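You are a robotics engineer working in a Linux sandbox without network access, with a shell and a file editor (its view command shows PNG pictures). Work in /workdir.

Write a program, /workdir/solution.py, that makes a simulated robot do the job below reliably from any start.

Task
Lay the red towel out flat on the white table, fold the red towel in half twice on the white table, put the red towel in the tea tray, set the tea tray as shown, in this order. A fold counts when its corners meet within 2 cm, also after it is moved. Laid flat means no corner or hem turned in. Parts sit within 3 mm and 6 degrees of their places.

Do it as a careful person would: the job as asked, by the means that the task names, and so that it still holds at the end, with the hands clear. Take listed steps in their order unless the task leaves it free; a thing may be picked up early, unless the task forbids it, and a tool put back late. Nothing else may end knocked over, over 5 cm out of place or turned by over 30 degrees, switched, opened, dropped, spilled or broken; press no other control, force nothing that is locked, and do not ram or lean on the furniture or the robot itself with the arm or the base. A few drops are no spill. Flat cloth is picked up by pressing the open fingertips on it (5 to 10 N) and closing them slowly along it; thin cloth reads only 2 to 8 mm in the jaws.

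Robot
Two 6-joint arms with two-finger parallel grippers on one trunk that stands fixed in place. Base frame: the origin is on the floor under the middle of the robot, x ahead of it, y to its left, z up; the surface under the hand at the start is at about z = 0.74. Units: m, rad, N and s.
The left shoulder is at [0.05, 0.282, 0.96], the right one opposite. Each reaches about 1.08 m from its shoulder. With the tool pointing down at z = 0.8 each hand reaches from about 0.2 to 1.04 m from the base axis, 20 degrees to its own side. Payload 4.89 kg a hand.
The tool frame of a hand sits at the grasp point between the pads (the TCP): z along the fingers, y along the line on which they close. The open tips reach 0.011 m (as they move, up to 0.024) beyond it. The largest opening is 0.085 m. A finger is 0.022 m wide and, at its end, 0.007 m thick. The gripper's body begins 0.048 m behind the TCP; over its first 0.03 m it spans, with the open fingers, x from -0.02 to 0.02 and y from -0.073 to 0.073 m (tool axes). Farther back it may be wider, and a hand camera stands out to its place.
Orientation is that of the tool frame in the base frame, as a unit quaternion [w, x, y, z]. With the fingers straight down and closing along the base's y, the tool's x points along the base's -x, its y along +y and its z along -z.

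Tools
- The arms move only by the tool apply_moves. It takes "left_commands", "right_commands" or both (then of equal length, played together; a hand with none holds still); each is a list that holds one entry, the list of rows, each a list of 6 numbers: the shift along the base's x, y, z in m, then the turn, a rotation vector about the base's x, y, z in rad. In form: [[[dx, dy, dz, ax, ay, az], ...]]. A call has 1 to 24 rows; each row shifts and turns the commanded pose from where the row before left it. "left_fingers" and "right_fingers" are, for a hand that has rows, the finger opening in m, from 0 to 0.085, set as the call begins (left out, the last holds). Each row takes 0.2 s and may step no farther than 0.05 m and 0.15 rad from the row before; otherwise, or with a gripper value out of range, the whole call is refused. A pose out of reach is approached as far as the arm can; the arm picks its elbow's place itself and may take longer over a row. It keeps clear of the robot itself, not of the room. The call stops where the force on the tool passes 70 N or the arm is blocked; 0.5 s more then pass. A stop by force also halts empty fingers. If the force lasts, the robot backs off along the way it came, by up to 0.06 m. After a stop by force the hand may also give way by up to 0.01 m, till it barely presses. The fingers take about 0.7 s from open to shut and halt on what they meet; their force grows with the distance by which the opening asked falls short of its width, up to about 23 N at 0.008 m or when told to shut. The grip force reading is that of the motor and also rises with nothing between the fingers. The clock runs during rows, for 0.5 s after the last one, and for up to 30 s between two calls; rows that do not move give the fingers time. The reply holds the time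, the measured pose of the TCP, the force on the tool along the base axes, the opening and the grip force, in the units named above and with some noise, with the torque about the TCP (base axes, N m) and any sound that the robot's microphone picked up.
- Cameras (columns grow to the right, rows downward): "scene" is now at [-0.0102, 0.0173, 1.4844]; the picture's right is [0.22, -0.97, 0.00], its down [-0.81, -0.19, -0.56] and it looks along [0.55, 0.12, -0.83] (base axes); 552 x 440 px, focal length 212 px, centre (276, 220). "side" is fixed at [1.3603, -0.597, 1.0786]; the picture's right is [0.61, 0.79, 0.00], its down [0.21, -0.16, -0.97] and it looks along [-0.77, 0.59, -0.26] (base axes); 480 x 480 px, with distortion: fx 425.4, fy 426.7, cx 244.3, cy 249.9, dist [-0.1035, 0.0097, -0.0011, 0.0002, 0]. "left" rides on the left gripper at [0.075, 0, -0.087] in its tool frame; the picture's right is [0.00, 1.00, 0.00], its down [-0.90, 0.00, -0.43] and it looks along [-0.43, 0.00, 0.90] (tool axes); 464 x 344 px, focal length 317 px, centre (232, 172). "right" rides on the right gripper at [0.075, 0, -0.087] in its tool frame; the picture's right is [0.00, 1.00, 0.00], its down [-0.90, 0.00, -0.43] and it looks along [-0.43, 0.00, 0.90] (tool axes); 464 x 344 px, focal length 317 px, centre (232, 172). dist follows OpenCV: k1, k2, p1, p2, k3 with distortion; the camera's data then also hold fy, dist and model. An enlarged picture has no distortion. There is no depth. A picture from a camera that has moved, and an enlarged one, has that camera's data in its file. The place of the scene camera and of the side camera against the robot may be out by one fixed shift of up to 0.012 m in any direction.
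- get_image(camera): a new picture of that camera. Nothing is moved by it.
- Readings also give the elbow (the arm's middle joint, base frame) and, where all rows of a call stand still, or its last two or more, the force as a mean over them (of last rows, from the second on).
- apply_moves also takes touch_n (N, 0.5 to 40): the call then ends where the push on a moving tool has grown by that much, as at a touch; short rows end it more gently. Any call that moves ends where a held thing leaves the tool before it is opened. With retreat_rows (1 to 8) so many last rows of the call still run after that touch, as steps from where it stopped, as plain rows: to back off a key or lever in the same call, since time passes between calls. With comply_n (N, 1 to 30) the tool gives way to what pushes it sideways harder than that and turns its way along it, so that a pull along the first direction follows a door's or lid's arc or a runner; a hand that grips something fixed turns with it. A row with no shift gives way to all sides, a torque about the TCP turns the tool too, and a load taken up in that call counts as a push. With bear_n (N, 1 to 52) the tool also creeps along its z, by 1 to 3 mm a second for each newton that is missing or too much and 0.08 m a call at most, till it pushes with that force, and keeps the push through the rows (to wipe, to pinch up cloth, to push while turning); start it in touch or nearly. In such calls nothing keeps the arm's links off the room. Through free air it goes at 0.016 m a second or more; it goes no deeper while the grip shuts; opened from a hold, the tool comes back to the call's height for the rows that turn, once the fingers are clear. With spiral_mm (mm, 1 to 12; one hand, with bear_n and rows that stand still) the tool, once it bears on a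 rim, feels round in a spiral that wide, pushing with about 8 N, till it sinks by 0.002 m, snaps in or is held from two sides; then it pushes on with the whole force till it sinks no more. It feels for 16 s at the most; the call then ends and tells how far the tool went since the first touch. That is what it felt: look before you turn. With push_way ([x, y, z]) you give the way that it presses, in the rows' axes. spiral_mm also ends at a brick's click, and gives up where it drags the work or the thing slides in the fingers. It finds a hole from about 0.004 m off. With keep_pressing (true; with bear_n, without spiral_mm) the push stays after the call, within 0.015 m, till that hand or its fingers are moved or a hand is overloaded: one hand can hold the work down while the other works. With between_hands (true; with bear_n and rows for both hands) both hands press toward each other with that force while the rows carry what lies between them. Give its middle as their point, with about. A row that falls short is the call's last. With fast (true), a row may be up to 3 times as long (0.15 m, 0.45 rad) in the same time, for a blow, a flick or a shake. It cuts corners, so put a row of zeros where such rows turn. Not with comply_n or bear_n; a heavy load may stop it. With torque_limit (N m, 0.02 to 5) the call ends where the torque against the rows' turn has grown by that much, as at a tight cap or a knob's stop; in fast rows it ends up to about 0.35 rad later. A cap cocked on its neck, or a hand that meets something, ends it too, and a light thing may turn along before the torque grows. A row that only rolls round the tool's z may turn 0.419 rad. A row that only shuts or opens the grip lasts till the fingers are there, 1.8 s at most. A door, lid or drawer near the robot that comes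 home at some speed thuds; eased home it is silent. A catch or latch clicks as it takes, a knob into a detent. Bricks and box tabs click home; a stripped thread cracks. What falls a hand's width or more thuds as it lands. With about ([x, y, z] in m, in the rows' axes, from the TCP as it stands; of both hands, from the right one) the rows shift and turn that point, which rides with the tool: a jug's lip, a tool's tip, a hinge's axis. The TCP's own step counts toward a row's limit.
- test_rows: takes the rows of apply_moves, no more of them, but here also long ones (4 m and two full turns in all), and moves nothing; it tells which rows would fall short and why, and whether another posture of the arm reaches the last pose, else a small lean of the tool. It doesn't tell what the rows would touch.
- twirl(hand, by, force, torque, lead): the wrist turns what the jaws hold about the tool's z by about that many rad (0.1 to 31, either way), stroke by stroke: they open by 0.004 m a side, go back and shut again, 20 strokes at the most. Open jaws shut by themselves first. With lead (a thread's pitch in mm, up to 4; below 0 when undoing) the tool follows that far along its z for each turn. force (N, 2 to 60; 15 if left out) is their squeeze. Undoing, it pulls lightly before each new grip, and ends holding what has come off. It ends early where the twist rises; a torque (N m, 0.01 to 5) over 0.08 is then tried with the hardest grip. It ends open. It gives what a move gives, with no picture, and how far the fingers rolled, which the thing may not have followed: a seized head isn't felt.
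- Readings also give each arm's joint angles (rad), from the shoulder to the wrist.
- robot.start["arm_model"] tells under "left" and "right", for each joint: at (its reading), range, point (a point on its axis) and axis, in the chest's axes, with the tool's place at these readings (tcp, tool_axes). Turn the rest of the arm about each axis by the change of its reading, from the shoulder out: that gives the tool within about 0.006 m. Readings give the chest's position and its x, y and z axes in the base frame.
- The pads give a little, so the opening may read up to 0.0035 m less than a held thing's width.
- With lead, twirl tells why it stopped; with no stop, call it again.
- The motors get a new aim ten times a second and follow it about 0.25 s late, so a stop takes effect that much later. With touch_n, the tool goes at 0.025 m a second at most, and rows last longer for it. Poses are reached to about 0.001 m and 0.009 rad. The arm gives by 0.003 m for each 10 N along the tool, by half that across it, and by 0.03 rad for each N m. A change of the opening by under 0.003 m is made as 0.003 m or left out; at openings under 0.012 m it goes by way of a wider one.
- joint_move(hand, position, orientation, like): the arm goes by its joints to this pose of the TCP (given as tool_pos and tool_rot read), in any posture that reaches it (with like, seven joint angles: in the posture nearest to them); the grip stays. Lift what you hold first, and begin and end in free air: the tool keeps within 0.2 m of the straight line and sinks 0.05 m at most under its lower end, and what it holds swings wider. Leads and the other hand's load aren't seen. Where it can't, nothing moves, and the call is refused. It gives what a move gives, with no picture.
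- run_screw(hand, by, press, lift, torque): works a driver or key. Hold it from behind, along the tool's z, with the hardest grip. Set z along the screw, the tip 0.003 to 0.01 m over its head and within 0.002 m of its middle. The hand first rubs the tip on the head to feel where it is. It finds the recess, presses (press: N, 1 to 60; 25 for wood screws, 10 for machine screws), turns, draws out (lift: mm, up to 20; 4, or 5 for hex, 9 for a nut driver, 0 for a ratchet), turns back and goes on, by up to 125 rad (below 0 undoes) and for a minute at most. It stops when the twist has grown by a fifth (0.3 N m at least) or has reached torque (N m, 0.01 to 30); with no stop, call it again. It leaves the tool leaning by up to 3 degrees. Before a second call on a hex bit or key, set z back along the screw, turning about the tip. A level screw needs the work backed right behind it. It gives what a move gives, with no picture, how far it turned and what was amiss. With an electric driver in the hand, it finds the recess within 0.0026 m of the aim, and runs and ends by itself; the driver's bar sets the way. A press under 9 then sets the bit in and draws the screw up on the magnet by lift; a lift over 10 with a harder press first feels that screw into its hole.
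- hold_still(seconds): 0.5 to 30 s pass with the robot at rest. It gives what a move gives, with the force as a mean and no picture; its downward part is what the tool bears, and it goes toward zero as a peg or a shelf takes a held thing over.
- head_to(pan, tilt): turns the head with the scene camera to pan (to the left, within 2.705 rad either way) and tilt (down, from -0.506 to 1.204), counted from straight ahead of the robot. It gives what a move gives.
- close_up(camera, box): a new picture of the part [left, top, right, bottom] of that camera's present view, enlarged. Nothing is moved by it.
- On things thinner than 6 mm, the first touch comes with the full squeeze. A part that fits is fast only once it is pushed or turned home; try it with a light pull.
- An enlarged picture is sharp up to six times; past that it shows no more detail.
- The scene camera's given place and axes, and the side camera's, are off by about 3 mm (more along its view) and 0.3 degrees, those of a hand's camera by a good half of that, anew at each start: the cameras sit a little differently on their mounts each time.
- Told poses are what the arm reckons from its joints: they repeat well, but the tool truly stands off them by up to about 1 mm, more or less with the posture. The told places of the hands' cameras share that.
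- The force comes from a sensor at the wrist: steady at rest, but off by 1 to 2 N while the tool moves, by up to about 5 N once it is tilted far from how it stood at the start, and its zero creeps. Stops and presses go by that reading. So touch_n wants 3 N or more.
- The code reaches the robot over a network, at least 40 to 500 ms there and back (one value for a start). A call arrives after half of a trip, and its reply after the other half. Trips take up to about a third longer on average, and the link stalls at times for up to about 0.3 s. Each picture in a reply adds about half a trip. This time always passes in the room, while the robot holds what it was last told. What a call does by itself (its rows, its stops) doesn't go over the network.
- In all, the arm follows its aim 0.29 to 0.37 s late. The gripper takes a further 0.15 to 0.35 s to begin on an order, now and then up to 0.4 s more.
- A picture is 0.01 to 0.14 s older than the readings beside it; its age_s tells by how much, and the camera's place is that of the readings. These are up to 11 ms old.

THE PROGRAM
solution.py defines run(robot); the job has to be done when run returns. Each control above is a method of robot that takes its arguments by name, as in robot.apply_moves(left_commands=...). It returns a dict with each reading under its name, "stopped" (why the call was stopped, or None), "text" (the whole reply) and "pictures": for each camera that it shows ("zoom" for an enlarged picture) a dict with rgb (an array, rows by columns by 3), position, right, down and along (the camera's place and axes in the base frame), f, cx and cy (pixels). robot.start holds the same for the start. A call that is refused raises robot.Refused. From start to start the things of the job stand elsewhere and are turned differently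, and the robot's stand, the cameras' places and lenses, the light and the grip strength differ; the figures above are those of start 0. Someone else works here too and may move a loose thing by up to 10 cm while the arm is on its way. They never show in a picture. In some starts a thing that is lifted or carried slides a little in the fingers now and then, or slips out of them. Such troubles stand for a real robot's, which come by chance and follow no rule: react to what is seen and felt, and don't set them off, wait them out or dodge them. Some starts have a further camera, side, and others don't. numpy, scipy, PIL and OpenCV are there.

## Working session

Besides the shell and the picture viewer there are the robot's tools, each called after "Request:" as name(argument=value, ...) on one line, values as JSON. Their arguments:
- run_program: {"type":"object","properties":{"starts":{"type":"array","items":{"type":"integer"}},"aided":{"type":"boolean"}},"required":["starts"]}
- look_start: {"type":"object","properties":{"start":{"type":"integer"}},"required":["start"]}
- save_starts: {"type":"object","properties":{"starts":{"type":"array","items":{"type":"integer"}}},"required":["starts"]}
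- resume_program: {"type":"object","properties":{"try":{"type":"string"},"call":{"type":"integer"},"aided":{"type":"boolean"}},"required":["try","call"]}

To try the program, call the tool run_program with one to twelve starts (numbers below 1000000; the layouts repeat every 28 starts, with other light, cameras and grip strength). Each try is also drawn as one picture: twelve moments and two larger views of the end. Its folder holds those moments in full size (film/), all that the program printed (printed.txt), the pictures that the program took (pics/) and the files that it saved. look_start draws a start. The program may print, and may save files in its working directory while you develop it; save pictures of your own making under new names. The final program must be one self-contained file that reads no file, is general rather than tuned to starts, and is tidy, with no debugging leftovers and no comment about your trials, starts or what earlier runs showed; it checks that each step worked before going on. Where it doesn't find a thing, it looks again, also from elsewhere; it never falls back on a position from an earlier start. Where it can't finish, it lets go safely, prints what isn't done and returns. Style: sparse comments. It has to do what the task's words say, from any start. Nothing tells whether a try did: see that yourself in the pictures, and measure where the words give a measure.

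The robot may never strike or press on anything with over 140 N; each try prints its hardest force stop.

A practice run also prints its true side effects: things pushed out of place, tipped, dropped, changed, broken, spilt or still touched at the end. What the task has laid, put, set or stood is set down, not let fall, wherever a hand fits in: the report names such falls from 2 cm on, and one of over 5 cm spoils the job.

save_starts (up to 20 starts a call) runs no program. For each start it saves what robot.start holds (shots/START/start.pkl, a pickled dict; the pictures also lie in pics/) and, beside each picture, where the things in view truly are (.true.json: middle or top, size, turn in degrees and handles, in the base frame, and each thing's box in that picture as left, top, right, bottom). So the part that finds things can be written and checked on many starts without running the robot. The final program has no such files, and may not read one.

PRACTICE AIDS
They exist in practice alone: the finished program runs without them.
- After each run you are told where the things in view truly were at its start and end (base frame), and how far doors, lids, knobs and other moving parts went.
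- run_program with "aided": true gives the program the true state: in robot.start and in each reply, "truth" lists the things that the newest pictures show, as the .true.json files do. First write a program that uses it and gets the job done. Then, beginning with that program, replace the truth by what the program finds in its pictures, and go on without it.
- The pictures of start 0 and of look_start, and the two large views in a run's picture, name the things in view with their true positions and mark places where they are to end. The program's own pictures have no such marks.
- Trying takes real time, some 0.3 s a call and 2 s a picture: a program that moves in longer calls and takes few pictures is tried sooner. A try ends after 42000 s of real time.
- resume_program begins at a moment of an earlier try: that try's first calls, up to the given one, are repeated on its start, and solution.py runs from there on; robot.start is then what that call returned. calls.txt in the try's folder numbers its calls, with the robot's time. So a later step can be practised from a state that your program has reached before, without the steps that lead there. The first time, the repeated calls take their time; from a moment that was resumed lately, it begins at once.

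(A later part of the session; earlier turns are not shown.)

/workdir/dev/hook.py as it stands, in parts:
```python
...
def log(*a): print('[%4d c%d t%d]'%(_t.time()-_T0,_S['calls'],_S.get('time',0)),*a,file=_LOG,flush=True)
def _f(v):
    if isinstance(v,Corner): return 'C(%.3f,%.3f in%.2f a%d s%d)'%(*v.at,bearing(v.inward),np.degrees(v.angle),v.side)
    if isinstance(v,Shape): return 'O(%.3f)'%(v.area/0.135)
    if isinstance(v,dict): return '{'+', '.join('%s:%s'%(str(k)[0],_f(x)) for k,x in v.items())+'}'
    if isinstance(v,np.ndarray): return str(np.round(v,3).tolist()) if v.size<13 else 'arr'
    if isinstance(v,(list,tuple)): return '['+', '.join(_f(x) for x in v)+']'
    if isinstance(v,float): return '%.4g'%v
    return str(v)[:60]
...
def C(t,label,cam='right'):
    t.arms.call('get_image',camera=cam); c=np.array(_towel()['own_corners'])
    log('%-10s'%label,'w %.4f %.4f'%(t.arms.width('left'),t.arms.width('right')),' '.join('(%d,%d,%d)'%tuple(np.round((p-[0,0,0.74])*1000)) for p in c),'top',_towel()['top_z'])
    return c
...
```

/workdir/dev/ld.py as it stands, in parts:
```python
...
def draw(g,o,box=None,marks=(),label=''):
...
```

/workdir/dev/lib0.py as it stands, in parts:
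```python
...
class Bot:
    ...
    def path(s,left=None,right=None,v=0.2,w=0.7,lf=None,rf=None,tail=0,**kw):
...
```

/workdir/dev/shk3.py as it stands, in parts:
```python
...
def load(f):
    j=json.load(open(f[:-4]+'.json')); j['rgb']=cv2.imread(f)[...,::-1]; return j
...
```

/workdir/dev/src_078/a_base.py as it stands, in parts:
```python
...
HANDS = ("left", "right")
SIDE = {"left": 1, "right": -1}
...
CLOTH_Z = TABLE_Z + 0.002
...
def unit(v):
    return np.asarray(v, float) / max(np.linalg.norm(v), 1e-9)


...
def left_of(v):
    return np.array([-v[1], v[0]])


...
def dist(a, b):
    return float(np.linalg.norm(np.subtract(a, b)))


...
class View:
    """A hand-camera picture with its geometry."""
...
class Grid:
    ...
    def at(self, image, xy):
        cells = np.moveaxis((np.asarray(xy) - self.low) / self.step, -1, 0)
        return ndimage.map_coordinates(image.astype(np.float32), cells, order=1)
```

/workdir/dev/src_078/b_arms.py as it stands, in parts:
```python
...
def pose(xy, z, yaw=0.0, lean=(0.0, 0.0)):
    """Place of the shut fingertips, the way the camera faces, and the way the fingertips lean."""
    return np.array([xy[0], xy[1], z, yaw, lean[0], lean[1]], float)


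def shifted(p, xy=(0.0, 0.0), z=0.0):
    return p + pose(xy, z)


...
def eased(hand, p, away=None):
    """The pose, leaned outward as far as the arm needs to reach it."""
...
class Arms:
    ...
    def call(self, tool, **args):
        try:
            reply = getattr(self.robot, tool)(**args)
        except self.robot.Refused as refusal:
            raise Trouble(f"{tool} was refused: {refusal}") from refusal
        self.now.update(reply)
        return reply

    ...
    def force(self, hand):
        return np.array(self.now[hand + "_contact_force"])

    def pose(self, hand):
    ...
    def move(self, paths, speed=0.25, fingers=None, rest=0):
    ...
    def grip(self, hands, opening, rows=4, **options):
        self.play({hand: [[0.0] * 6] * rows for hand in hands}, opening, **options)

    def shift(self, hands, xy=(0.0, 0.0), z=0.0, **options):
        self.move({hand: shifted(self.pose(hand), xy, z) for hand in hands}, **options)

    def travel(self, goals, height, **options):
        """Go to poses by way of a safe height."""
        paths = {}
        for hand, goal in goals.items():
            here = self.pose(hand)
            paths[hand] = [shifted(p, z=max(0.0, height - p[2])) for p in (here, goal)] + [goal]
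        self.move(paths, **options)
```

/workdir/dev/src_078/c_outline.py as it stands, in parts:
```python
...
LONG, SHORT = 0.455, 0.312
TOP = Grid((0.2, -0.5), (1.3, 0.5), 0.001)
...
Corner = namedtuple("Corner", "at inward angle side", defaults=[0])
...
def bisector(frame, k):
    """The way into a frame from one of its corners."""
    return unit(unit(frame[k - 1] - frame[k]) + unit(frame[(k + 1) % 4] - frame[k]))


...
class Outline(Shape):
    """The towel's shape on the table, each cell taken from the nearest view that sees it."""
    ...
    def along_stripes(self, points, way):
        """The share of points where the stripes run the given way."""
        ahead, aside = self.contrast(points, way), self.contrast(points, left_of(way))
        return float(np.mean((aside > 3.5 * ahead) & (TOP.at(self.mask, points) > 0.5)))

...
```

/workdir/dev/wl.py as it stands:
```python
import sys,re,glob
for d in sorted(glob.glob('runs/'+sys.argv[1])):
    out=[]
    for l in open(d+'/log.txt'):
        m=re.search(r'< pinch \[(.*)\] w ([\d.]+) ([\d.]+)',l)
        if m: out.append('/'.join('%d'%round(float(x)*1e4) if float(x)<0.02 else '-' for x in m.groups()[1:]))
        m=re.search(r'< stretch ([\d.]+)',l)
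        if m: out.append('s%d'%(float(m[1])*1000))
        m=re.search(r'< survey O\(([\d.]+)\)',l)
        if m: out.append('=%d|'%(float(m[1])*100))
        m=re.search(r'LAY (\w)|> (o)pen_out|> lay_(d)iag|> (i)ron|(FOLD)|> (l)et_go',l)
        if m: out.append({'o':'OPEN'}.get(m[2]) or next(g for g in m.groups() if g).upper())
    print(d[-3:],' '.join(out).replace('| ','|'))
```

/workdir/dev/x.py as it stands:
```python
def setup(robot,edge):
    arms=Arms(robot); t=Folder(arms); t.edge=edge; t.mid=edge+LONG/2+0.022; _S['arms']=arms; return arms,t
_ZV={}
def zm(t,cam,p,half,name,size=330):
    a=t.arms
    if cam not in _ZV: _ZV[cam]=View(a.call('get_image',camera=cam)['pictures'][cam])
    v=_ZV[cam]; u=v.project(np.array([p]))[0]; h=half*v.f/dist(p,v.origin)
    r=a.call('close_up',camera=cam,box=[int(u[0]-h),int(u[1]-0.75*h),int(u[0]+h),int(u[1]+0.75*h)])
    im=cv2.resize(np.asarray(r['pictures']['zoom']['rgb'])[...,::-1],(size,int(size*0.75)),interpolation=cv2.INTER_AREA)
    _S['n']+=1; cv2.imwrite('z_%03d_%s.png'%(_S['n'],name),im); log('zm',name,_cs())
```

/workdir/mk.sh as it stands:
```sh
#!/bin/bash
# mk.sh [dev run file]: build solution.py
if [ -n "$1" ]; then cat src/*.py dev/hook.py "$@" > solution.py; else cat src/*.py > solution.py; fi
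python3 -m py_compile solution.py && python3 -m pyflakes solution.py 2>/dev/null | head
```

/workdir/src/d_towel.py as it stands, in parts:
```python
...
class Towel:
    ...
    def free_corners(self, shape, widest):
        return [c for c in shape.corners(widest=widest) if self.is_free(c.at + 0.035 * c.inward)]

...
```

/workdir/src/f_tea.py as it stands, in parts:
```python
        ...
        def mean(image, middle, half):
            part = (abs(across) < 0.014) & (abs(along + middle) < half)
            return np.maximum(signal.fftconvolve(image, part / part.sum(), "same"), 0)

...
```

View /workdir/v/m1.png

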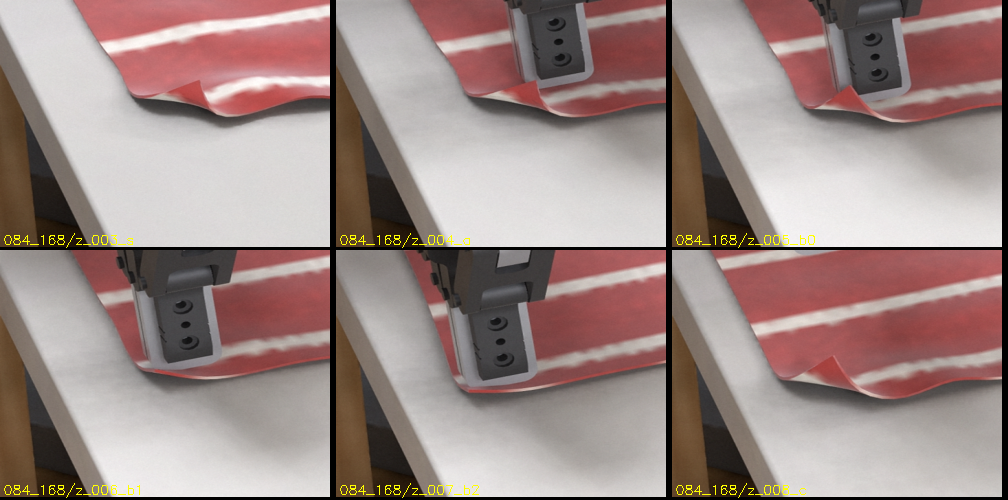

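```bash
cd /workdir; for r in 06[5-9] 07[0-9] 080; do for d in runs/${r}_start*; do [ -f $d/log.txt ] && grep -q "open_out" $d/log.txt && echo -n "${d:5:3} " && python3 dev/wl.py ${d:5} | cut -c1-230; done; done
```

```text
065 128 =19|OPEN -/24 24/24 s422 24/24 F s338 =90|27/19 O s393 =92|19/24 N s411 =100|
065 129 =20|OPEN -/27 27/27 s424 24/27 F s345 =93|24/27 O s415 =93|24/27 N s414 =101|
065 130 =19|OPEN -/23 49/23 s363 55/35 F s318 =59|20/23 N s397 =81|43/23 O s373 =74|35/23 O s380 =89|20/20 F s344 =80|35/20 F s318 =76|23/81 O s407
065 131 =20|OPEN -/32 40/32 s376 47/29 F s356 =26|OPEN -/25 22/25 s412 29/25 N s416 =45|25/29 F s322 =87|25/29 F s330 =86|32/36 F s317 =81|40/65 F s300 =81|25/22 O s359
065 132 =20|OPEN -/29 32/29 s371 20/29 F s348 =55|32/23 N s319 =73|44/23 N s335 =80|32/23 O s357 =78|29/23 F s364 =75|20/29 O s415 =85|23/32 F s332
065 133 =19|OPEN -/19 28/19 s363 31/15 N s366 =41|OPEN -/40 37/40 s273 43/40 F s285 =27|L =27|L =27|L =27|L =27|L
065 134 =20|OPEN -/31 25/31 s423 20/31 F s341 =94|25/28 O s412 =93|25/28 N s411 =100|
065 135 =19|OPEN -/24 17/24 29/24 s423 24/24 F s333 =91|31/31 F s326 =82|24/24 O s391 =91|17/24 24/24 N s422 =99|7/29 31/29 N s413 =99|19/24 N s408 =98|29/29 N s411
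066 136 =20|=19|OPEN -/25 45/25 s342 F 60/25 s338 =28|F 40/32 s312 =30|OPEN -/25 27/25 s423 F 20/25 s317 =74|O 25/53 s383 =81|O 25/40 s340 =84|O 25/25 s410 =90|N 25/27 s422 =105|20/25 FOLD FOLD L =51|O 47/27 s424 =58|F 0/20 0/20 32/20
066 137 =19|=19|OPEN -/33 30/33 s424 F 22/33 s347 =92|O 22/30 s414 =93|N 30/22 s424 =101|22/22 FOLD FOLD
066 138 =19|=19|OPEN -/33 22/33 s408 F 22/30 s353 =90|O 22/22 s398 =84|O 19/22 s406 =88|N 22/30 s411 =105|O 22/30 s415 =92|O 19/22 s406 =88|N 22/22 s413 =105|O 22/22 s414 =93|OPEN -/19 L =31|OPEN -/30 30/30 s338 19/30 s376 F 33/30 s34
066 139 =19|=19|OPEN -/25 21/25 L =23|OPEN -/25 25/25 s397 L =18|OPEN -/29 21/29 s423 F 29/29 s296 =81|O 25/40 s349 =84|O 25/21 s362 =87|O 25/21 s393 =88|O 25/25 s405 =84|N 25/25 s413 =104|O 25/29 s414 =91|O 21/21 s407 =92|OPEN -/25 L
066 140 =19|=20|OPEN -/28 32/28 s388 F 24/28 s337 =90|O 20/24 s415 =90|N 24/24 s424 =102|24/24 FOLD FOLD
066 141 =20|=20|OPEN -/28 25/28 s408 F 25/28 s347 =91|O 19/40 s353 =80|O 28/65 s352 =71|O 25/19 s348 =85|O 25/28 s409 =95|N 25/28 s409 =108|19/25 FOLD FOLD
066 142 =20|=20|OPEN -/29 19/29 s422 F 24/29 s336 =91|O 24/24 s384 =92|N 16/24 36/24 s407 =102|24/24 FOLD FOLD L =30|OPEN -/40 32/32 s423 F 0/32 24/36 s357 =87|O 19/32 s413 =94|N 24/29 s408 =107|19/29 FOLD FOLD
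066 143 =19|=19|OPEN -/24 24/24 s423 F 24/24 s369 =82|O 24/28 s383 =73|O 24/20 s402 =83|N 20/28 s409 =104|O 24/28 s413 =91|O 24/24 s400 =92|N 20/24 s410 =104|20/24 FOLD FOLD L =25|OPEN -/28 36/28 s373 F 20/28 s359 =31|OPEN -/41 32/41 
075 144 =19|=19|OPEN -/28 28/28 D s402 L
075 145 =19|=19|OPEN -/25 68/25 D s380 F 25/25 s385 =96|O 25/29 s408 =91|N 25/25 s416 =102|25/25 FOLD FOLD
075 146 =20|=20|OPEN -/24 35/24 D s361 27/24 D s268 O 24/24 s364 =81|O 27/27 s357 =80|O 24/24 s353 =92|I =92|N 24/24 s415 =107|24/27 FOLD FOLD
075 147 =20|=20|OPEN -/25 36/25 D s407 F 25/25 s422 =102|N 25/25 s414 =107|25/29 FOLD FOLD
078 148 =19|L =20|OPEN -/27 17/27 27/27 D s395 F 23/27 s415 L =96|N 23/23 s416 L =106|23/23 FOLD FOLD
078 150 =20|L =20|OPEN -/25 28/25 D s421 F 25/25 s414 L =100|N 25/25 s423 L =106|20/28 FOLD FOLD
078 151 =19|L =19|OPEN -/29 23/29 D s454 F 29/29 s423 L =102|N 23/23 s423 L =106|23/29 FOLD FOLD
078 152 =20|L =20|OPEN -/29 19/29 D s453 F 24/29 s404 L =98|I L =100|N 24/29 s415 L =107|19/24 FOLD FOLD
078 153 =19|L =19|OPEN -/23 32/23 D s398 O 23/23 s424 L =46|O 21/28 s390 L =90|N 23/28 s414 L =102|23/23 FOLD FOLD L
078 154 =20|L =20|OPEN -/23 23/23 D s434 F 23/23 s410 L =98|N 26/26 s413 L =107|20/26 FOLD FOLD
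078 155 =19|L =19|OPEN -/23 29/23 D s408 F 32/23 s423 L =96|N 29/32 s422 L =106|23/23 FOLD FOLD
078 156 =19|L =20|OPEN -/25 L =35|OPEN -/32 L =26|O 20/25 s388 L =75|O 25/25 s410 L =88|N 20/25 s422 L =105|25/27 FOLD FOLD
079 150 =20|=20|OPEN -/67 =37|OPEN -/25 45/25 D s382 O 28/25 s399 =56|O 3/28 36/28 s370 =46|F
079 152 =20|=20|OPEN -/24 40/24 D s359 F 35/24 s404 =59|O =59|O 24/29 s373 =76|O 29/24 s390 =86|I
079 154 =20|=19|OPEN -/23 =40|OPEN -/26 17/26 33/26 D s350 O 33/26 s375 =33|O 36/33 s424 =37|O
079 157 =20|=19|OPEN -/16 -/26 26/26 D s352 O 29/26 s387 =66|O 26/35 s422 =41|O 26/29 s369 =34|OPEN -/32
```

```bash
cd /workdir; cat > dev/lv.py <<'E'
# lv.py globs : first two left views of each run
import sys; sys.path.insert(0,'dev'); from ld import *
g=src(); ims=[]
for pat in sys.argv[1:]:
  for d in sorted(glob.glob('runs/'+pat)):
    k=0
    for f in sorted(glob.glob(d+'/pics/*_left.png'))[1:]:
        p=pic(f)
        if abs(p['position'][2]-1.17)<0.03:
            o=g['Outline']([g['View'](p)]); im=draw(g,o,((0.62,-0.42),(1.1,0.27)),label='%s %s'%(d[-3:],f[-12:-9]))
            ims.append(cv2.resize(im,(240,167),interpolation=cv2.INTER_AREA)); k+=1
            if k==2: break
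    while k<2: ims.append(np.zeros((167,240,3),np.uint8)); k+=1
cols=6
while len(ims)%cols: ims.append(np.zeros_like(ims[0]))
cv2.imwrite('v/m1.png',np.vstack([np.hstack(ims[i:i+cols]) for i in range(0,len(ims),cols)]))
E
python3 dev/lv.py '075_start14[4-7]' '078*' '081_start16[1-7]' '082*'
```

```text
(no output)
```

View /workdir/v/m1.png

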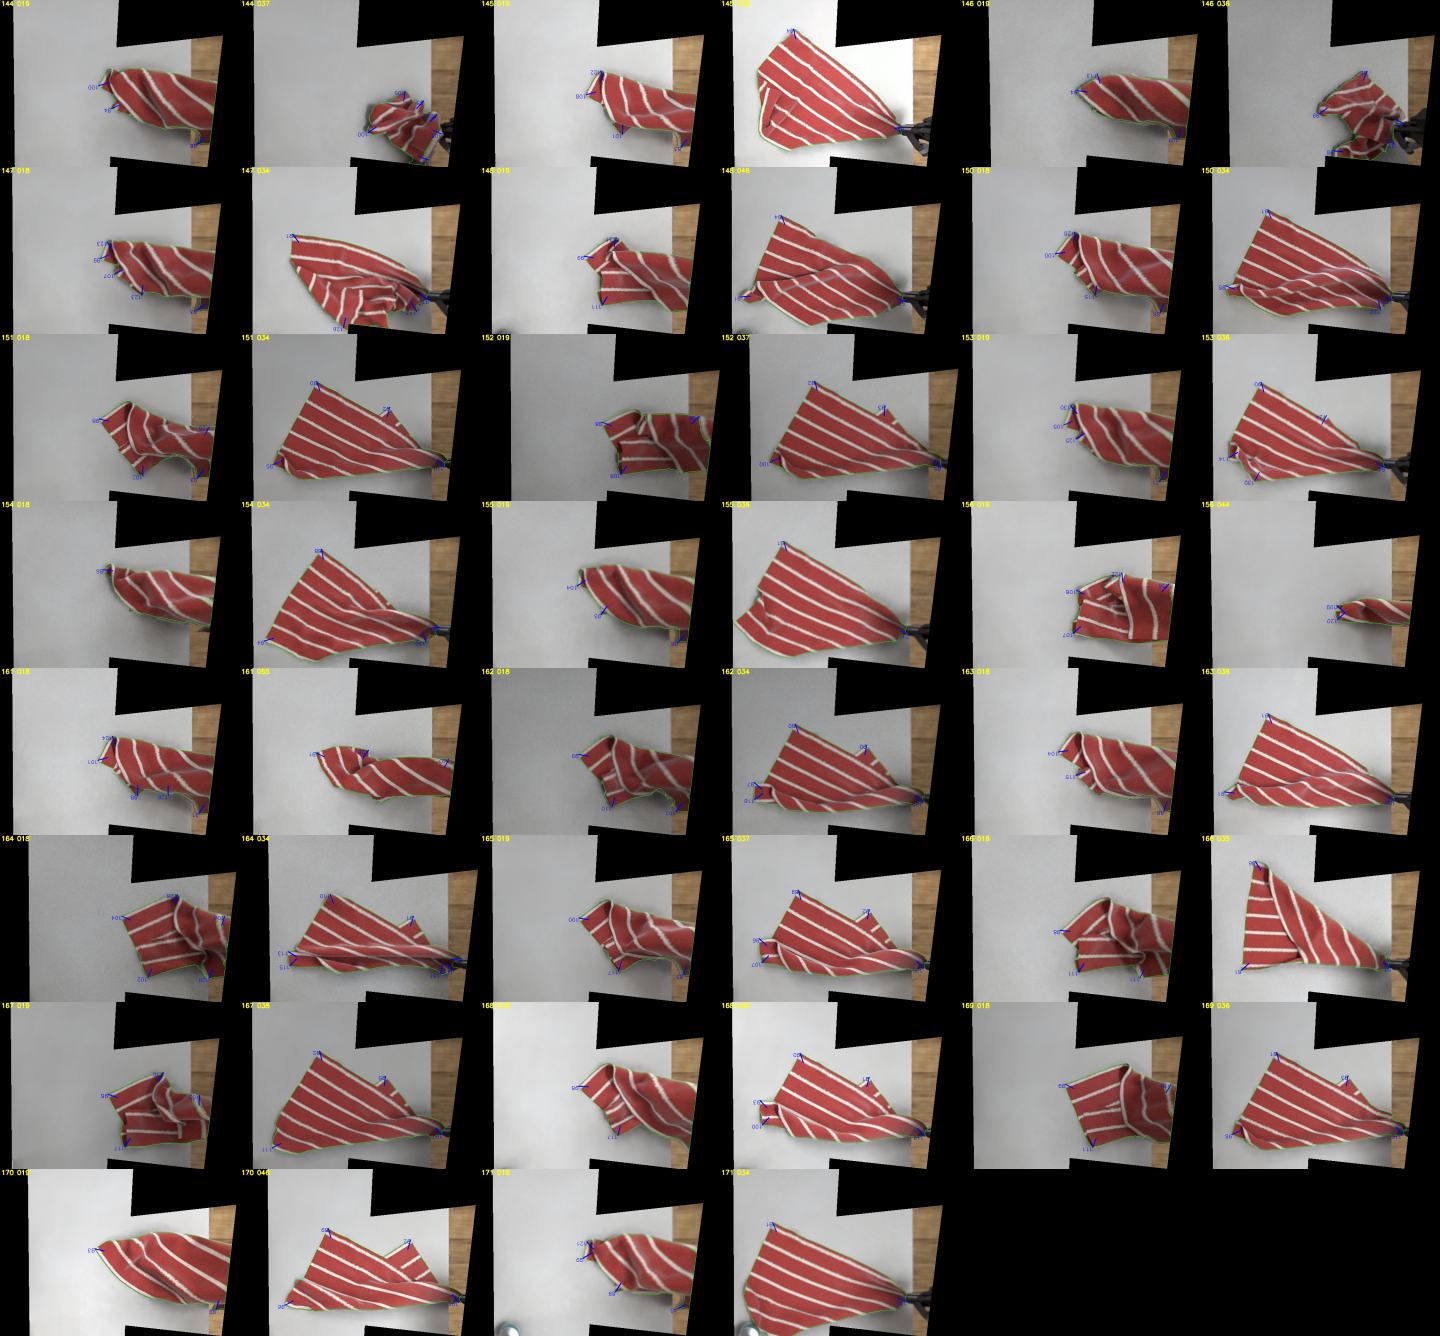

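```bash
cd /workdir; cat > dev/hem.py <<'E'
import sys,re; sys.path.insert(0,'dev'); from ld import *
g=src(); globals().update(g)
for pat in sys.argv[1:]:
  for d in sorted(glob.glob('runs/'+pat)):
    k=0
    edge=-0.331 if int(d[-3:])%28 in (2,6,9,12,17,24) else -0.281
    t=Towel(None); t.edge=edge; t.mid=edge+LONG/2+0.022
    gaps=re.findall(r'< lay_diagonal',open(d+'/log.txt').read()) if glob.glob(d+'/log.txt') else []
    for f in sorted(glob.glob(d+'/pics/*_left.png'))[1:]:
        p=pic(f)
        if abs(p['position'][2]-1.17)>0.03: continue
        k+=1
        if k!=2: continue
        shape=Outline([View(p)])
        # held corner: rim point at x~0.73 with least y
        band=shape.rim[abs(shape.rim[:,0]-0.73)<0.012]
        if not len(band): continue
        P=band[band[:,1].argmin()]+[0,-0.02]
        in_hand=Corner(P,Y,0.0)
        cs=[c for c in t.free_corners(shape,2.6) if dist(c.at,P)>0.12]
        out=[]
        for left in cs:
            right=in_hand
            length, way = dist(left.at, right.at), unit(left.at - right.at)
            if not 0.3 < length < LONG + 0.06 or way[1] < 0.5: continue
            line = np.linspace(right.at, left.at, 21)[3:-2]
            for side in (1, -1):
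                inward = -side * left_of(way)
                bare = np.mean(TOP.at(shape.mask, line - 0.04 * inward) < 0.5)
                a=shape.along_stripes(line + 0.035 * inward, way); b=shape.along_stripes(line[7:] + 0.085 * inward, way)
                score = min(a, bare + 0.45)- sum(0.25 * max(0.0, c.angle - 1.7) for c in (left, right)) - 1.5 * max(0, 0.43 - length)
                if score>0.1: out.append('(%.2f,%.2f) s%+d L%d a%.2f b%.2f bare%.1f sc%.2f'%(*left.at,side,length*1000,a,b,bare,score))
        print(d[-3:],' | '.join(out))
E
python3 dev/hem.py '075_start14[5-7]' '078*' '081_start16[2-7]' '082*'
```

```text
145 (1.02,0.06) s-1 L440 a1.00 b1.00 bare1.0 sc1.00 | (0.90,0.16) s+1 L471 a0.88 b1.00 bare0.0 sc0.24 | (0.90,0.16) s-1 L471 a0.94 b0.78 bare0.1 sc0.37
146 
147 (0.91,0.12) s+1 L447 a0.56 b0.00 bare0.0 sc0.45 | (0.91,0.12) s-1 L447 a0.81 b0.00 bare0.6 sc0.81 | (0.83,0.12) s+1 L430 a0.94 b0.44 bare0.0 sc0.23
148 (0.73,0.21) s-1 L491 a0.19 b0.00 bare0.0 sc0.19 | (0.96,0.09) s-1 L438 a1.00 b0.89 bare1.0 sc1.00
150 (0.98,0.07) s-1 L451 a1.00 b0.78 bare1.0 sc1.00 | (0.76,0.20) s+1 L502 a0.81 b1.00 bare0.1 sc0.51 | (0.76,0.20) s-1 L502 a0.56 b0.00 bare0.0 sc0.44
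151 (0.96,0.05) s-1 L455 a1.00 b1.00 bare1.0 sc1.00
152 (0.96,-0.00) s-1 L456 a0.94 b1.00 bare0.9 sc0.94 | (0.73,0.13) s+1 L514 a0.88 b1.00 bare0.9 sc0.86 | (0.73,0.13) s-1 L514 a0.19 b0.00 bare0.0 sc0.18
153 (0.96,0.09) s-1 L437 a1.00 b1.00 bare1.0 sc1.00 | (0.75,0.19) s+1 L467 a0.81 b0.56 bare0.4 sc0.74 | (0.75,0.19) s-1 L467 a0.62 b0.00 bare0.1 sc0.44 | (0.68,0.11) s+1 L398 a0.75 b0.00 bare1.0 sc0.56
154 (0.96,0.04) s-1 L424 a1.00 b1.00 bare1.0 sc0.99
155 (0.98,0.09) s-1 L458 a1.00 b1.00 bare1.0 sc1.00 | (0.85,0.16) s+1 L469 a1.00 b1.00 bare0.0 sc0.25 | (0.85,0.16) s-1 L469 a1.00 b1.00 bare0.1 sc0.32
156 
162 (0.94,0.05) s-1 L440 a1.00 b1.00 bare1.0 sc1.00 | (0.77,0.17) s+1 L511 a0.69 b0.89 bare0.1 sc0.51 | (0.77,0.17) s-1 L511 a0.69 b0.00 bare0.1 sc0.57 | (0.72,0.17) s+1 L509 a0.25 b0.00 bare0.6 sc0.17 | (0.72,0.17) s-1 L509 a0.31 b0.00 bare0.1 sc0.23
163 (0.74,0.20) s+1 L511 a0.88 b0.89 bare1.0 sc0.88 | (0.97,0.07) s-1 L458 a1.00 b1.00 bare1.0 sc1.00 | (0.71,0.12) s+1 L428 a0.50 b1.00 bare1.0 sc0.27
164 (0.93,0.01) s-1 L432 a1.00 b1.00 bare0.9 sc0.94 | (0.76,0.13) s+1 L511 a0.94 b0.22 bare0.6 sc0.87 | (0.76,0.13) s-1 L511 a0.31 b0.00 bare0.1 sc0.24 | (0.72,0.13) s+1 L506 a1.00 b0.00 bare1.0 sc0.92
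165 (0.94,0.04) s-1 L441 a1.00 b1.00 bare1.0 sc1.00 | (0.80,0.16) s+1 L507 a0.69 b0.89 bare0.1 sc0.51 | (0.80,0.16) s-1 L507 a0.69 b0.00 bare0.2 sc0.64 | (0.73,0.15) s+1 L496 a0.50 b0.22 bare0.8 sc0.46
166 (0.71,0.15) s+1 L449 a0.31 b0.44 bare1.0 sc0.31
167 (0.96,0.04) s-1 L441 a1.00 b1.00 bare1.0 sc1.00
168 (0.95,0.04) s-1 L444 a1.00 b1.00 bare1.0 sc1.00 | (0.82,0.15) s+1 L509 a0.69 b0.89 bare0.1 sc0.51 | (0.82,0.15) s-1 L509 a0.69 b0.00 bare0.2 sc0.64 | (0.75,0.15) s+1 L497 a0.44 b0.78 bare0.8 sc0.42 | (0.75,0.15) s-1 L497 a0.19 b0.00 bare0.1 sc0.17 | (0.71,0.06) s+1 L412 a0.50 b0.00 bare1.0 sc0.31
169 (0.96,0.05) s-1 L450 a1.00 b1.00 bare1.0 sc1.00
170 (0.93,0.02) s-1 L447 a0.94 b1.00 bare0.8 sc0.94
171 (0.95,0.12) s-1 L464 a1.00 b1.00 bare1.0 sc1.00 | (0.73,0.20) s+1 L489 a1.00 b1.00 bare0.2 sc0.48 | (0.73,0.20) s-1 L489 a0.88 b0.56 bare0.0 sc0.23
```

```bash
cd /workdir; for f in runs/082_start168/pics/0[0-9][0-9]_*.json runs/082_start168/pics/1[0-3][0-9]_*.json; do python3 -c "
import json,sys; j=json.load(open('$f')); print('${f##*/}'[:-5],j['position'],end=' | ')"; done; echo; sed -n 18,50p runs/082_start168/calls.txt | tr '\n' ';'
```

```text
000_left [0.4293, 0.2441, 1.1536] | 000_right [0.5409, -0.1941, 1.1646] | 000_scene [-0.0101, 0.0175, 1.4845] | 000_side [1.7628, -0.4311, 1.3794] | 002_right [0.5546, -0.06, 1.2336] | 004_right [0.5544, -0.0329, 1.2336] | 007_right [0.7275, -0.059, 0.9727] | 018_left [0.7577, 0.1743, 1.1849] | 020_left [0.8522, 0.02, 0.956] | 034_left [0.7582, 0.1739, 1.1853] | 037_left [0.7752, 0.1944, 0.9793] | 054_right [0.5553, -0.0328, 1.2338] | 057_left [0.9812, 0.2058, 0.9931] | 058_right [0.7813, -0.1797, 0.9728] | 068_left [0.994, 0.08, 0.945] | 075_right [0.554, -0.0328, 1.233] | 077_right [0.685, -0.0829, 0.9734] | 088_left [0.7584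, 0.1735, 1.1861] | 090_left [0.8342, 0.0635, 0.9722] | 103_left [0.7591, 0.1742, 1.1859] | 105_left [0.7096, 0.1861, 0.9795] | 120_right [0.5549, -0.0326, 1.2349] | 122_left [0.8745, 0.208, 0.9822] | 123_right [1.0316, -0.2317, 0.9944] | 137_right [0.5552, -0.0322, 1.2344] | 139_left [0.7977, 0.1967, 1.1355] | 
18 39.8 s apply_moves;19 43.7 s apply_moves;20 44.9 s apply_moves;21 48.5 s apply_moves;22 54.8 s apply_moves;23 59.9 s apply_moves;24 62.0 s apply_moves;25 64.8 s apply_moves;26 64.9 s get_image;27 67.9 s apply_moves;28 68.0 s get_image;29 70.5 s apply_moves;30 72.1 s apply_moves;31 75.5 s apply_moves;32 76.6 s apply_moves;33 80.0 s apply_moves;34 81.4 s apply_moves;35 83.8 s apply_moves;36 88.6 s apply_moves;37 94.7 s apply_moves;38 95.9 s apply_moves;39 100.3 s apply_moves;40 100.4 s get_image;41 105.8 s apply_moves;42 105.9 s get_image;43 106.5 s get_image;44 112.7 s apply_moves;45 115.5 s apply_moves;46 117.0 s apply_moves;47 123.6 s apply_moves;48 125.4 s apply_moves;49 127.2 s apply_moves;50 129.2 s apply_moves;
```

```bash
cd /workdir; cat > dev/p.py <<'E'
def sweep(t,frame,k,n,rows,lift=0.0045):
    arms=t.arms
    holder, wiper = HANDS if k < 2 else HANDS[::-1]
    inward, inset = bisector(frame, k), 0.05
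    lean = (0.5 * (k == 2), 0.4 * (wiper == "left"))
    end=eased(wiper, pose(frame[k] + 0.008 * inward, CLOTH_Z + 0.002, -SIDE[wiper] * np.pi / 2, lean))
    arms.travel({wiper: shifted(end, inset*inward,0.03)}, 0.8, fingers=0.0)
    arms.move({wiper:[shifted(end,inset*inward),end]}, 0.05)
    arms.grip([wiper],0.0,5,bear_n=n)
    C(t,'pressed'); log(_f(arms.force(wiper)))
    if rows: arms.call('hold_still',seconds=rows)
    arms.shift([wiper], z=0.05)
    C(t,'after %d %d'%(n,rows))
def run(robot):
    arms,t=setup(robot,-0.281)
    frame=np.array([[0.68,-0.262],[0.992,-0.258],[0.993,0.197],[0.681,0.193]])
    p=pose(frame[1]+0.3*bisector(frame,1),CLOTH_Z+0.004,-np.pi/2)
    arms.travel({'left':p},0.86,fingers=0.0); arms.grip(['left'],0.0,6,bear_n=8,keep_pressing=True)
    for n,rows in ((5,0),(5,0),(5,20),(25,0)):
        sweep(t,frame,1,n,rows)
        zm(t,'side',[*frame[1],0.75],0.05,'c')
E
./mk.sh dev/x.py dev/p.py
```

```text
(no output)
```

Request:
resume_program(try="082_start168", call=203, aided=true)

```text
start 168: the program crashed; ended at 493 s after 2 calls; force stops 0; side effects: none; picture: runs/085_start168/film.png
truly, at the start (base frame, m): red towel middle [0.93, -0.049, 0.768], its own corners [[0.955, -0.044, 0.741], [1.036, -0.049, 0.741], [0.87, -0.022, 0.755], [0.772, -0.105, 0.743]], 17% lying open; white table top [0.87, 0.085, 0.74], turned 0.0 degrees; tea tray top [0.395, -0.138, 0.744], turned 0.0 degrees; glass holder middle [0.287, 0.107, 0.755], turned 26.0 degrees; gold-rimmed tea glass middle [0.281, 0.184, 0.78], turned -85.0 degrees; glass holder middle [0.367, 0.111, 0.755], turned -7.0 degrees; gold-rimmed tea glass middle [0.378, 0.196, 0.78], turned -30.0 degrees; glass holder middle [0.515, 0.098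, 0.755], turned 3.0 degrees; gold-rimmed tea glass middle [0.469, 0.184, 0.78], turned 67.0 degrees; sugar shaker middle [0.591, 0.19, 0.772], turned -4.0 degrees; tea tray leaflet middle [0.44, 0.344, 0.873], turned 0.0 degrees; upholstery button middle [0.52, 0.5, 0.806], turned 90.0 degrees; button press lever middle [0.375, 0.582, 1.125], turned to -0.0 degrees (shut 0.0, open 80.0); button press ram middle [0.36, 0.55, 0.896], slid to 0.0 (shut 0.0, open 0.042); upholstery button middle [0.52, 0.545, 0.806], turned 90.0 degrees; tea tray middle [0.395, -0.095, 0.752], turned 0.0 degrees
truly, at the end (base frame, m): red towel middle [0.836, -0.032, 0.741], its own corners [[0.993, 0.197, 0.741], [0.681, 0.193, 0.741], [0.68, -0.262, 0.741], [0.978, -0.239, 0.753]], 100% lying open; white table top [0.87, 0.085, 0.74], turned 0.0 degrees; tea tray top [0.395, -0.138, 0.744], turned 0.0 degrees; glass holder middle [0.287, 0.107, 0.755], turned 26.0 degrees; gold-rimmed tea glass middle [0.281, 0.184, 0.78], turned -85.0 degrees; glass holder middle [0.367, 0.111, 0.755], turned -7.0 degrees; gold-rimmed tea glass middle [0.378, 0.196, 0.78], turned -30.0 degrees; glass holder middle [0.515, 0.098, 0.755], turned 3.0 degrees; gold-rimmed tea glass middle [0.469, 0.184, 0.78], turned 67.0 degrees; sugar shaker middle [0.591, 0.19, 0.772], turned -4.0 degrees; tea tray leaflet middle [0.44, 0.344, 0.873], turned 0.0 degrees
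truly, parts that move: button press lever turns from 0 (shut) to 80 (open) degrees: -0 at the start, -0 to -0 on the way, -0 at the end; button press ram slides from 0 (shut) to 42 (open) mm: 0 at the start, 0 to 0 on the way, 0 at the end
Traceback (most recent call last):
  File "solution.py", line 1598, in run
    arms.travel({'left':p},0.86,fingers=0.0); arms.grip(['left'],0.0,6,bear_n=8,keep_pressing=True)
    ~~~~~~~~~~~^^^^^^^^^^^^^^^^^^^^^^^^^^^^^
  File "solution.py", line 271, in travel
    self.move(paths, **options)
    ~~~~~~~~~^^^^^^^^^^^^^^^^^^
  File "solution.py", line 249, in move
    raise Trouble(f"the {short[0]} hand fell short")
<run_path>.Trouble: the left hand fell short
```

```bash
cd /workdir; d=$(ls -d runs/* | tail -1); cut -c1-220 $d/log.txt | grep -v zm
```

```text
(no output)
```

```bash
cd /workdir; sed -i "s/arms.travel({'left':p},0.86,fingers=0.0)/arms.travel({'left':p,'right':pose((0.9,-0.25),0.86,np.pi\/2)},0.86,fingers=0.0)/" dev/p.py; ./mk.sh dev/x.py dev/p.py
```

```text
(no output)
```

Request:
resume_program(try="082_start168", call=203, aided=true)

```text
start 168: the program ran to its end; ended at 546 s after 32 calls; force stops 0; side effects: tt towel is still touched; picture: runs/086_start168/film.png
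truly, at the start (base frame, m): red towel middle [0.93, -0.049, 0.768], its own corners [[0.955, -0.044, 0.741], [1.036, -0.049, 0.741], [0.87, -0.022, 0.755], [0.772, -0.105, 0.743]], 17% lying open; white table top [0.87, 0.085, 0.74], turned 0.0 degrees; tea tray top [0.395, -0.138, 0.744], turned 0.0 degrees; glass holder middle [0.287, 0.107, 0.755], turned 26.0 degrees; gold-rimmed tea glass middle [0.281, 0.184, 0.78], turned -85.0 degrees; glass holder middle [0.367, 0.111, 0.755], turned -7.0 degrees; gold-rimmed tea glass middle [0.378, 0.196, 0.78], turned -30.0 degrees; glass holder middle [0.515, 0.098, 0.755], turned 3.0 degrees; gold-rimmed tea glass middle [0.469, 0.184, 0.78], turned 67.0 degrees; sugar shaker middle [0.591, 0.19, 0.772], turned -4.0 degrees; tea tray leaflet middle [0.44, 0.344, 0.873], turned 0.0 degrees; upholstery button middle [0.52, 0.5, 0.806], turned 90.0 degrees; button press lever middle [0.375, 0.582, 1.125], turned to -0.0 degrees (shut 0.0, open 80.0); button press ram middle [0.36, 0.55, 0.896], slid to 0.0 (shut 0.0, open 0.042); upholstery button middle [0.52, 0.545, 0.806], turned 90.0 degrees; tea tray middle [0.395, -0.095, 0.752], turned 0.0 degrees
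truly, at the end (base frame, m): red towel middle [0.84, -0.036, 0.744], its own corners [[0.997, 0.188, 0.741], [0.686, 0.191, 0.741], [0.689, -0.265, 0.741], [0.999, -0.264, 0.782]], 98% lying open; white table top [0.87, 0.085, 0.74], turned 0.0 degrees; tea tray top [0.395, -0.138, 0.744], turned 0.0 degrees; glass holder middle [0.287, 0.107, 0.755], turned 26.0 degrees; gold-rimmed tea glass middle [0.281, 0.184, 0.78], turned -85.0 degrees; glass holder middle [0.367, 0.111, 0.755], turned -7.0 degrees; gold-rimmed tea glass middle [0.378, 0.196, 0.78], turned -30.0 degrees; glass holder middle [0.515, 0.098, 0.755], turned 3.0 degrees; gold-rimmed tea glass middle [0.469, 0.184, 0.78], turned 67.0 degrees; sugar shaker middle [0.591, 0.19, 0.772], turned -4.0 degrees; tea tray middle [0.395, -0.095, 0.752], turned 0.0 degrees; purple t-shirt middle [1.346, -0.089, 0.79], its own corners (two of the hem, then the upper outer ends) [[1.304, 0.069, 0.788], [1.396, 0.067, 0.789], [1.447, -0.036, 0.789], [1.246, -0.032, 0.789]], the middle of its top edge [1.35, 0.094, 0.781], 29% lying open; folded purple t-shirt middle [1.341, -0.073, 0.769], turned 1.0 degrees; folded purple t-shirt middle [1.348, -0.055, 0.749], turned -1.0 degrees
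truly, parts that move: button press lever turns from 0 (shut) to 80 (open) degrees: -0 at the start, -0 to -0 on the way, -0 at the end; button press ram slides from 0 (shut) to 42 (open) mm: 0 at the start, 0 to 0 on the way, 0 at the end
```

```bash
cd /workdir; d=$(ls -d runs/* | tail -1); cut -c1-220 $d/log.txt | grep -v zm
```

```text
[  27 c6 t500] pressed    w 0.0000 0.0000 (993,197,1) (681,193,1) (680,-262,1) (996,-256,0) top 0.749
[  27 c6 t500] [-0.6, 0.5, 4.7]
[  31 c8 t501] after 5 0  w 0.0000 0.0000 (993,197,1) (681,193,1) (680,-262,1) (986,-248,18) top 0.758
[  51 c14 t508] pressed    w 0.0000 0.0000 (994,194,1) (683,192,1) (685,-264,1) (1001,-264,6) top 0.746
[  51 c14 t508] [-0.9, 0.1, 5.2]
[  56 c16 t509] after 5 0  w 0.0000 0.0000 (997,190,1) (685,191,1) (690,-264,1) (986,-249,19) top 0.759
[  76 c21 t515] pressed    w 0.0000 0.0000 (997,190,1) (685,191,1) (687,-264,1) (999,-264,7) top 0.749
[  76 c21 t515] [-1.1, 0.3, 4.8]
[ 148 c24 t537] after 5 20 w 0.0000 0.0000 (997,189,1) (686,191,1) (690,-265,1) (998,-264,54) top 0.794
[ 171 c29 t543] pressed    w 0.0000 0.0000 (998,188,1) (686,191,1) (689,-265,1) (1001,-264,7) top 0.748
[ 171 c29 t543] [-5.9, -0.2, 22.3]
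[ 176 c31 t545] after 25 0 w 0.0000 0.0000 (997,188,1) (686,191,1) (689,-265,1) (999,-264,42) top 0.782
```

```bash
cd /workdir; cat > dev/hk.py <<'E'
# hook history per physical corner
import sys,re,glob,numpy as np
for d in sorted(glob.glob('runs/'+sys.argv[1])):
    out=[]; c=None
    for l in open(d+'/log.txt'):
        m=re.search(r'TRUE (\[\[.*\]\])',l)
        if m: c=np.array(eval(m[1]))
        m=re.search(r'LAY (\w)|> (o)pen_out|> (i)ron \S+ (\d)|(FOLD\d)',l)
        if m: out.append('OPEN' if m[2] else 'I'+m[4] if m[3] else (m[1] or m[5]).upper())
        m=re.search(r'ST (\[.*?\]) (\[.*?\]) in (\[.*?\]) z (\[.*?\])',l)
        if m:
            dents,z=eval(m[2]),eval(m[4])
            o=np.argsort(np.arctan2(*(c[:,:2]-c[:,:2].mean(0)).T[::-1]))
            ks=range(4) if 'N' in out[-1:] or out[-1][0]=='I' else (0,3)
            out.append('('+' '.join('%s%d/%d'%('abcd'[o[k]],dents[k],z[k]) if dents[k]>=8 or z[k]>8 else 'abcd'[o[k]] for k in ks)+')')
    print(d[-3:],' '.join(out))
E
python3 dev/hk.py '081*'; python3 dev/hk.py '078*'
```

```text
160 OPEN OPEN OPEN O F OPEN F OPEN O O O OPEN O O (b8/15 c12/14) I0 I3 (b2/10 a d15/18 c3/11) N (b4/10 a2/15 d20/1 c) I2 (b5/11 a2/14 d10/1 c) O (a d17/12) I3 (a b3/11 c d3/18) N (a b c d4/18) O (b7/14 c) N
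161 OPEN OPEN F (d10/13 a) I0 OPEN F (d11/12 a8/1) I0 I3 (d2/10 c b2/10 a) N (d2/9 c b3/10 a) FOLD1 FOLD2 OPEN O O OPEN OPEN O O O O (b25/1 c) I0 OPEN O O
162 OPEN F OPEN O O O (a d14/17) I3 (a b10/4 c11/3 d7/20) N (a b c3/10 d12/22) I3 (a b c4/11 d7/20) FOLD1 OPEN OPEN O F O (a d22/17) I3 (a b9/7 c5/13 d10/21) O (b c19/1) O (a d19/21) I3 (a b8/3 c d5/20) N (a b c3/14 d10/20) I3 (a19/1 b14/2 c3/14 d17/17) OPEN F (a14/1 d29/18) O (b c) N
163 OPEN F (c b) N OPEN O O (a d25/20) O (b c) N (b a d18/1 c) I2 (b a10/1 d10/1 c) O (a d7/17) N (a b c d6/17) FOLD1 FOLD2
164 OPEN F (c b) N (c d a b) FOLD1 OPEN F O OPEN O O (c8/3 b18/1) I0 I3 (c d a6/21 b28/1) OPEN O O O OPEN F (b5/11 c) N (b2/10 a2/14 d23/1 c) I2 (b8/10 a d c) O (a d14/15) I3 (a b c2/32 d17/23) O (b7/13 c) N (b3/11 a d c)
165 OPEN O O O (c b) N OPEN O O (c b) N (c d a b) FOLD1 FOLD2
166 OPEN F (c b) N (c d5/16 a b) FOLD1 FOLD2 OPEN O O O O OPEN O O F OPEN O O OPEN O O OPEN O F O OPEN
167 OPEN F (c b) N (c d a b) FOLD1 FOLD2 OPEN OPEN OPEN OPEN OPEN OPEN OPEN OPEN OPEN OPEN OPEN OPEN OPEN OPEN OPEN OPEN OPEN OPEN OPEN OPEN OPEN OPEN OPEN OPEN OPEN OPEN OPEN OPEN OPEN OPEN
148 OPEN F (c b) N (c d a b) FOLD1 FOLD2
150 OPEN F (c b) N (c d6/13 a b) FOLD1 FOLD2
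151 OPEN F (c b) N (c d a b) FOLD1 FOLD2
152 OPEN F (c10/1 b12/1) I0 (c d6/12 a b) N (c d5/11 a b) FOLD1 FOLD2
153 OPEN O O (d a) N (d c b a) FOLD1 FOLD2
154 OPEN F (c b) N (c d5/9 a b) FOLD1 FOLD2
155 OPEN F (c b) N (c d a b) FOLD1 FOLD2
156 OPEN OPEN O O (b c) N (b a d c) FOLD1 FOLD2
```

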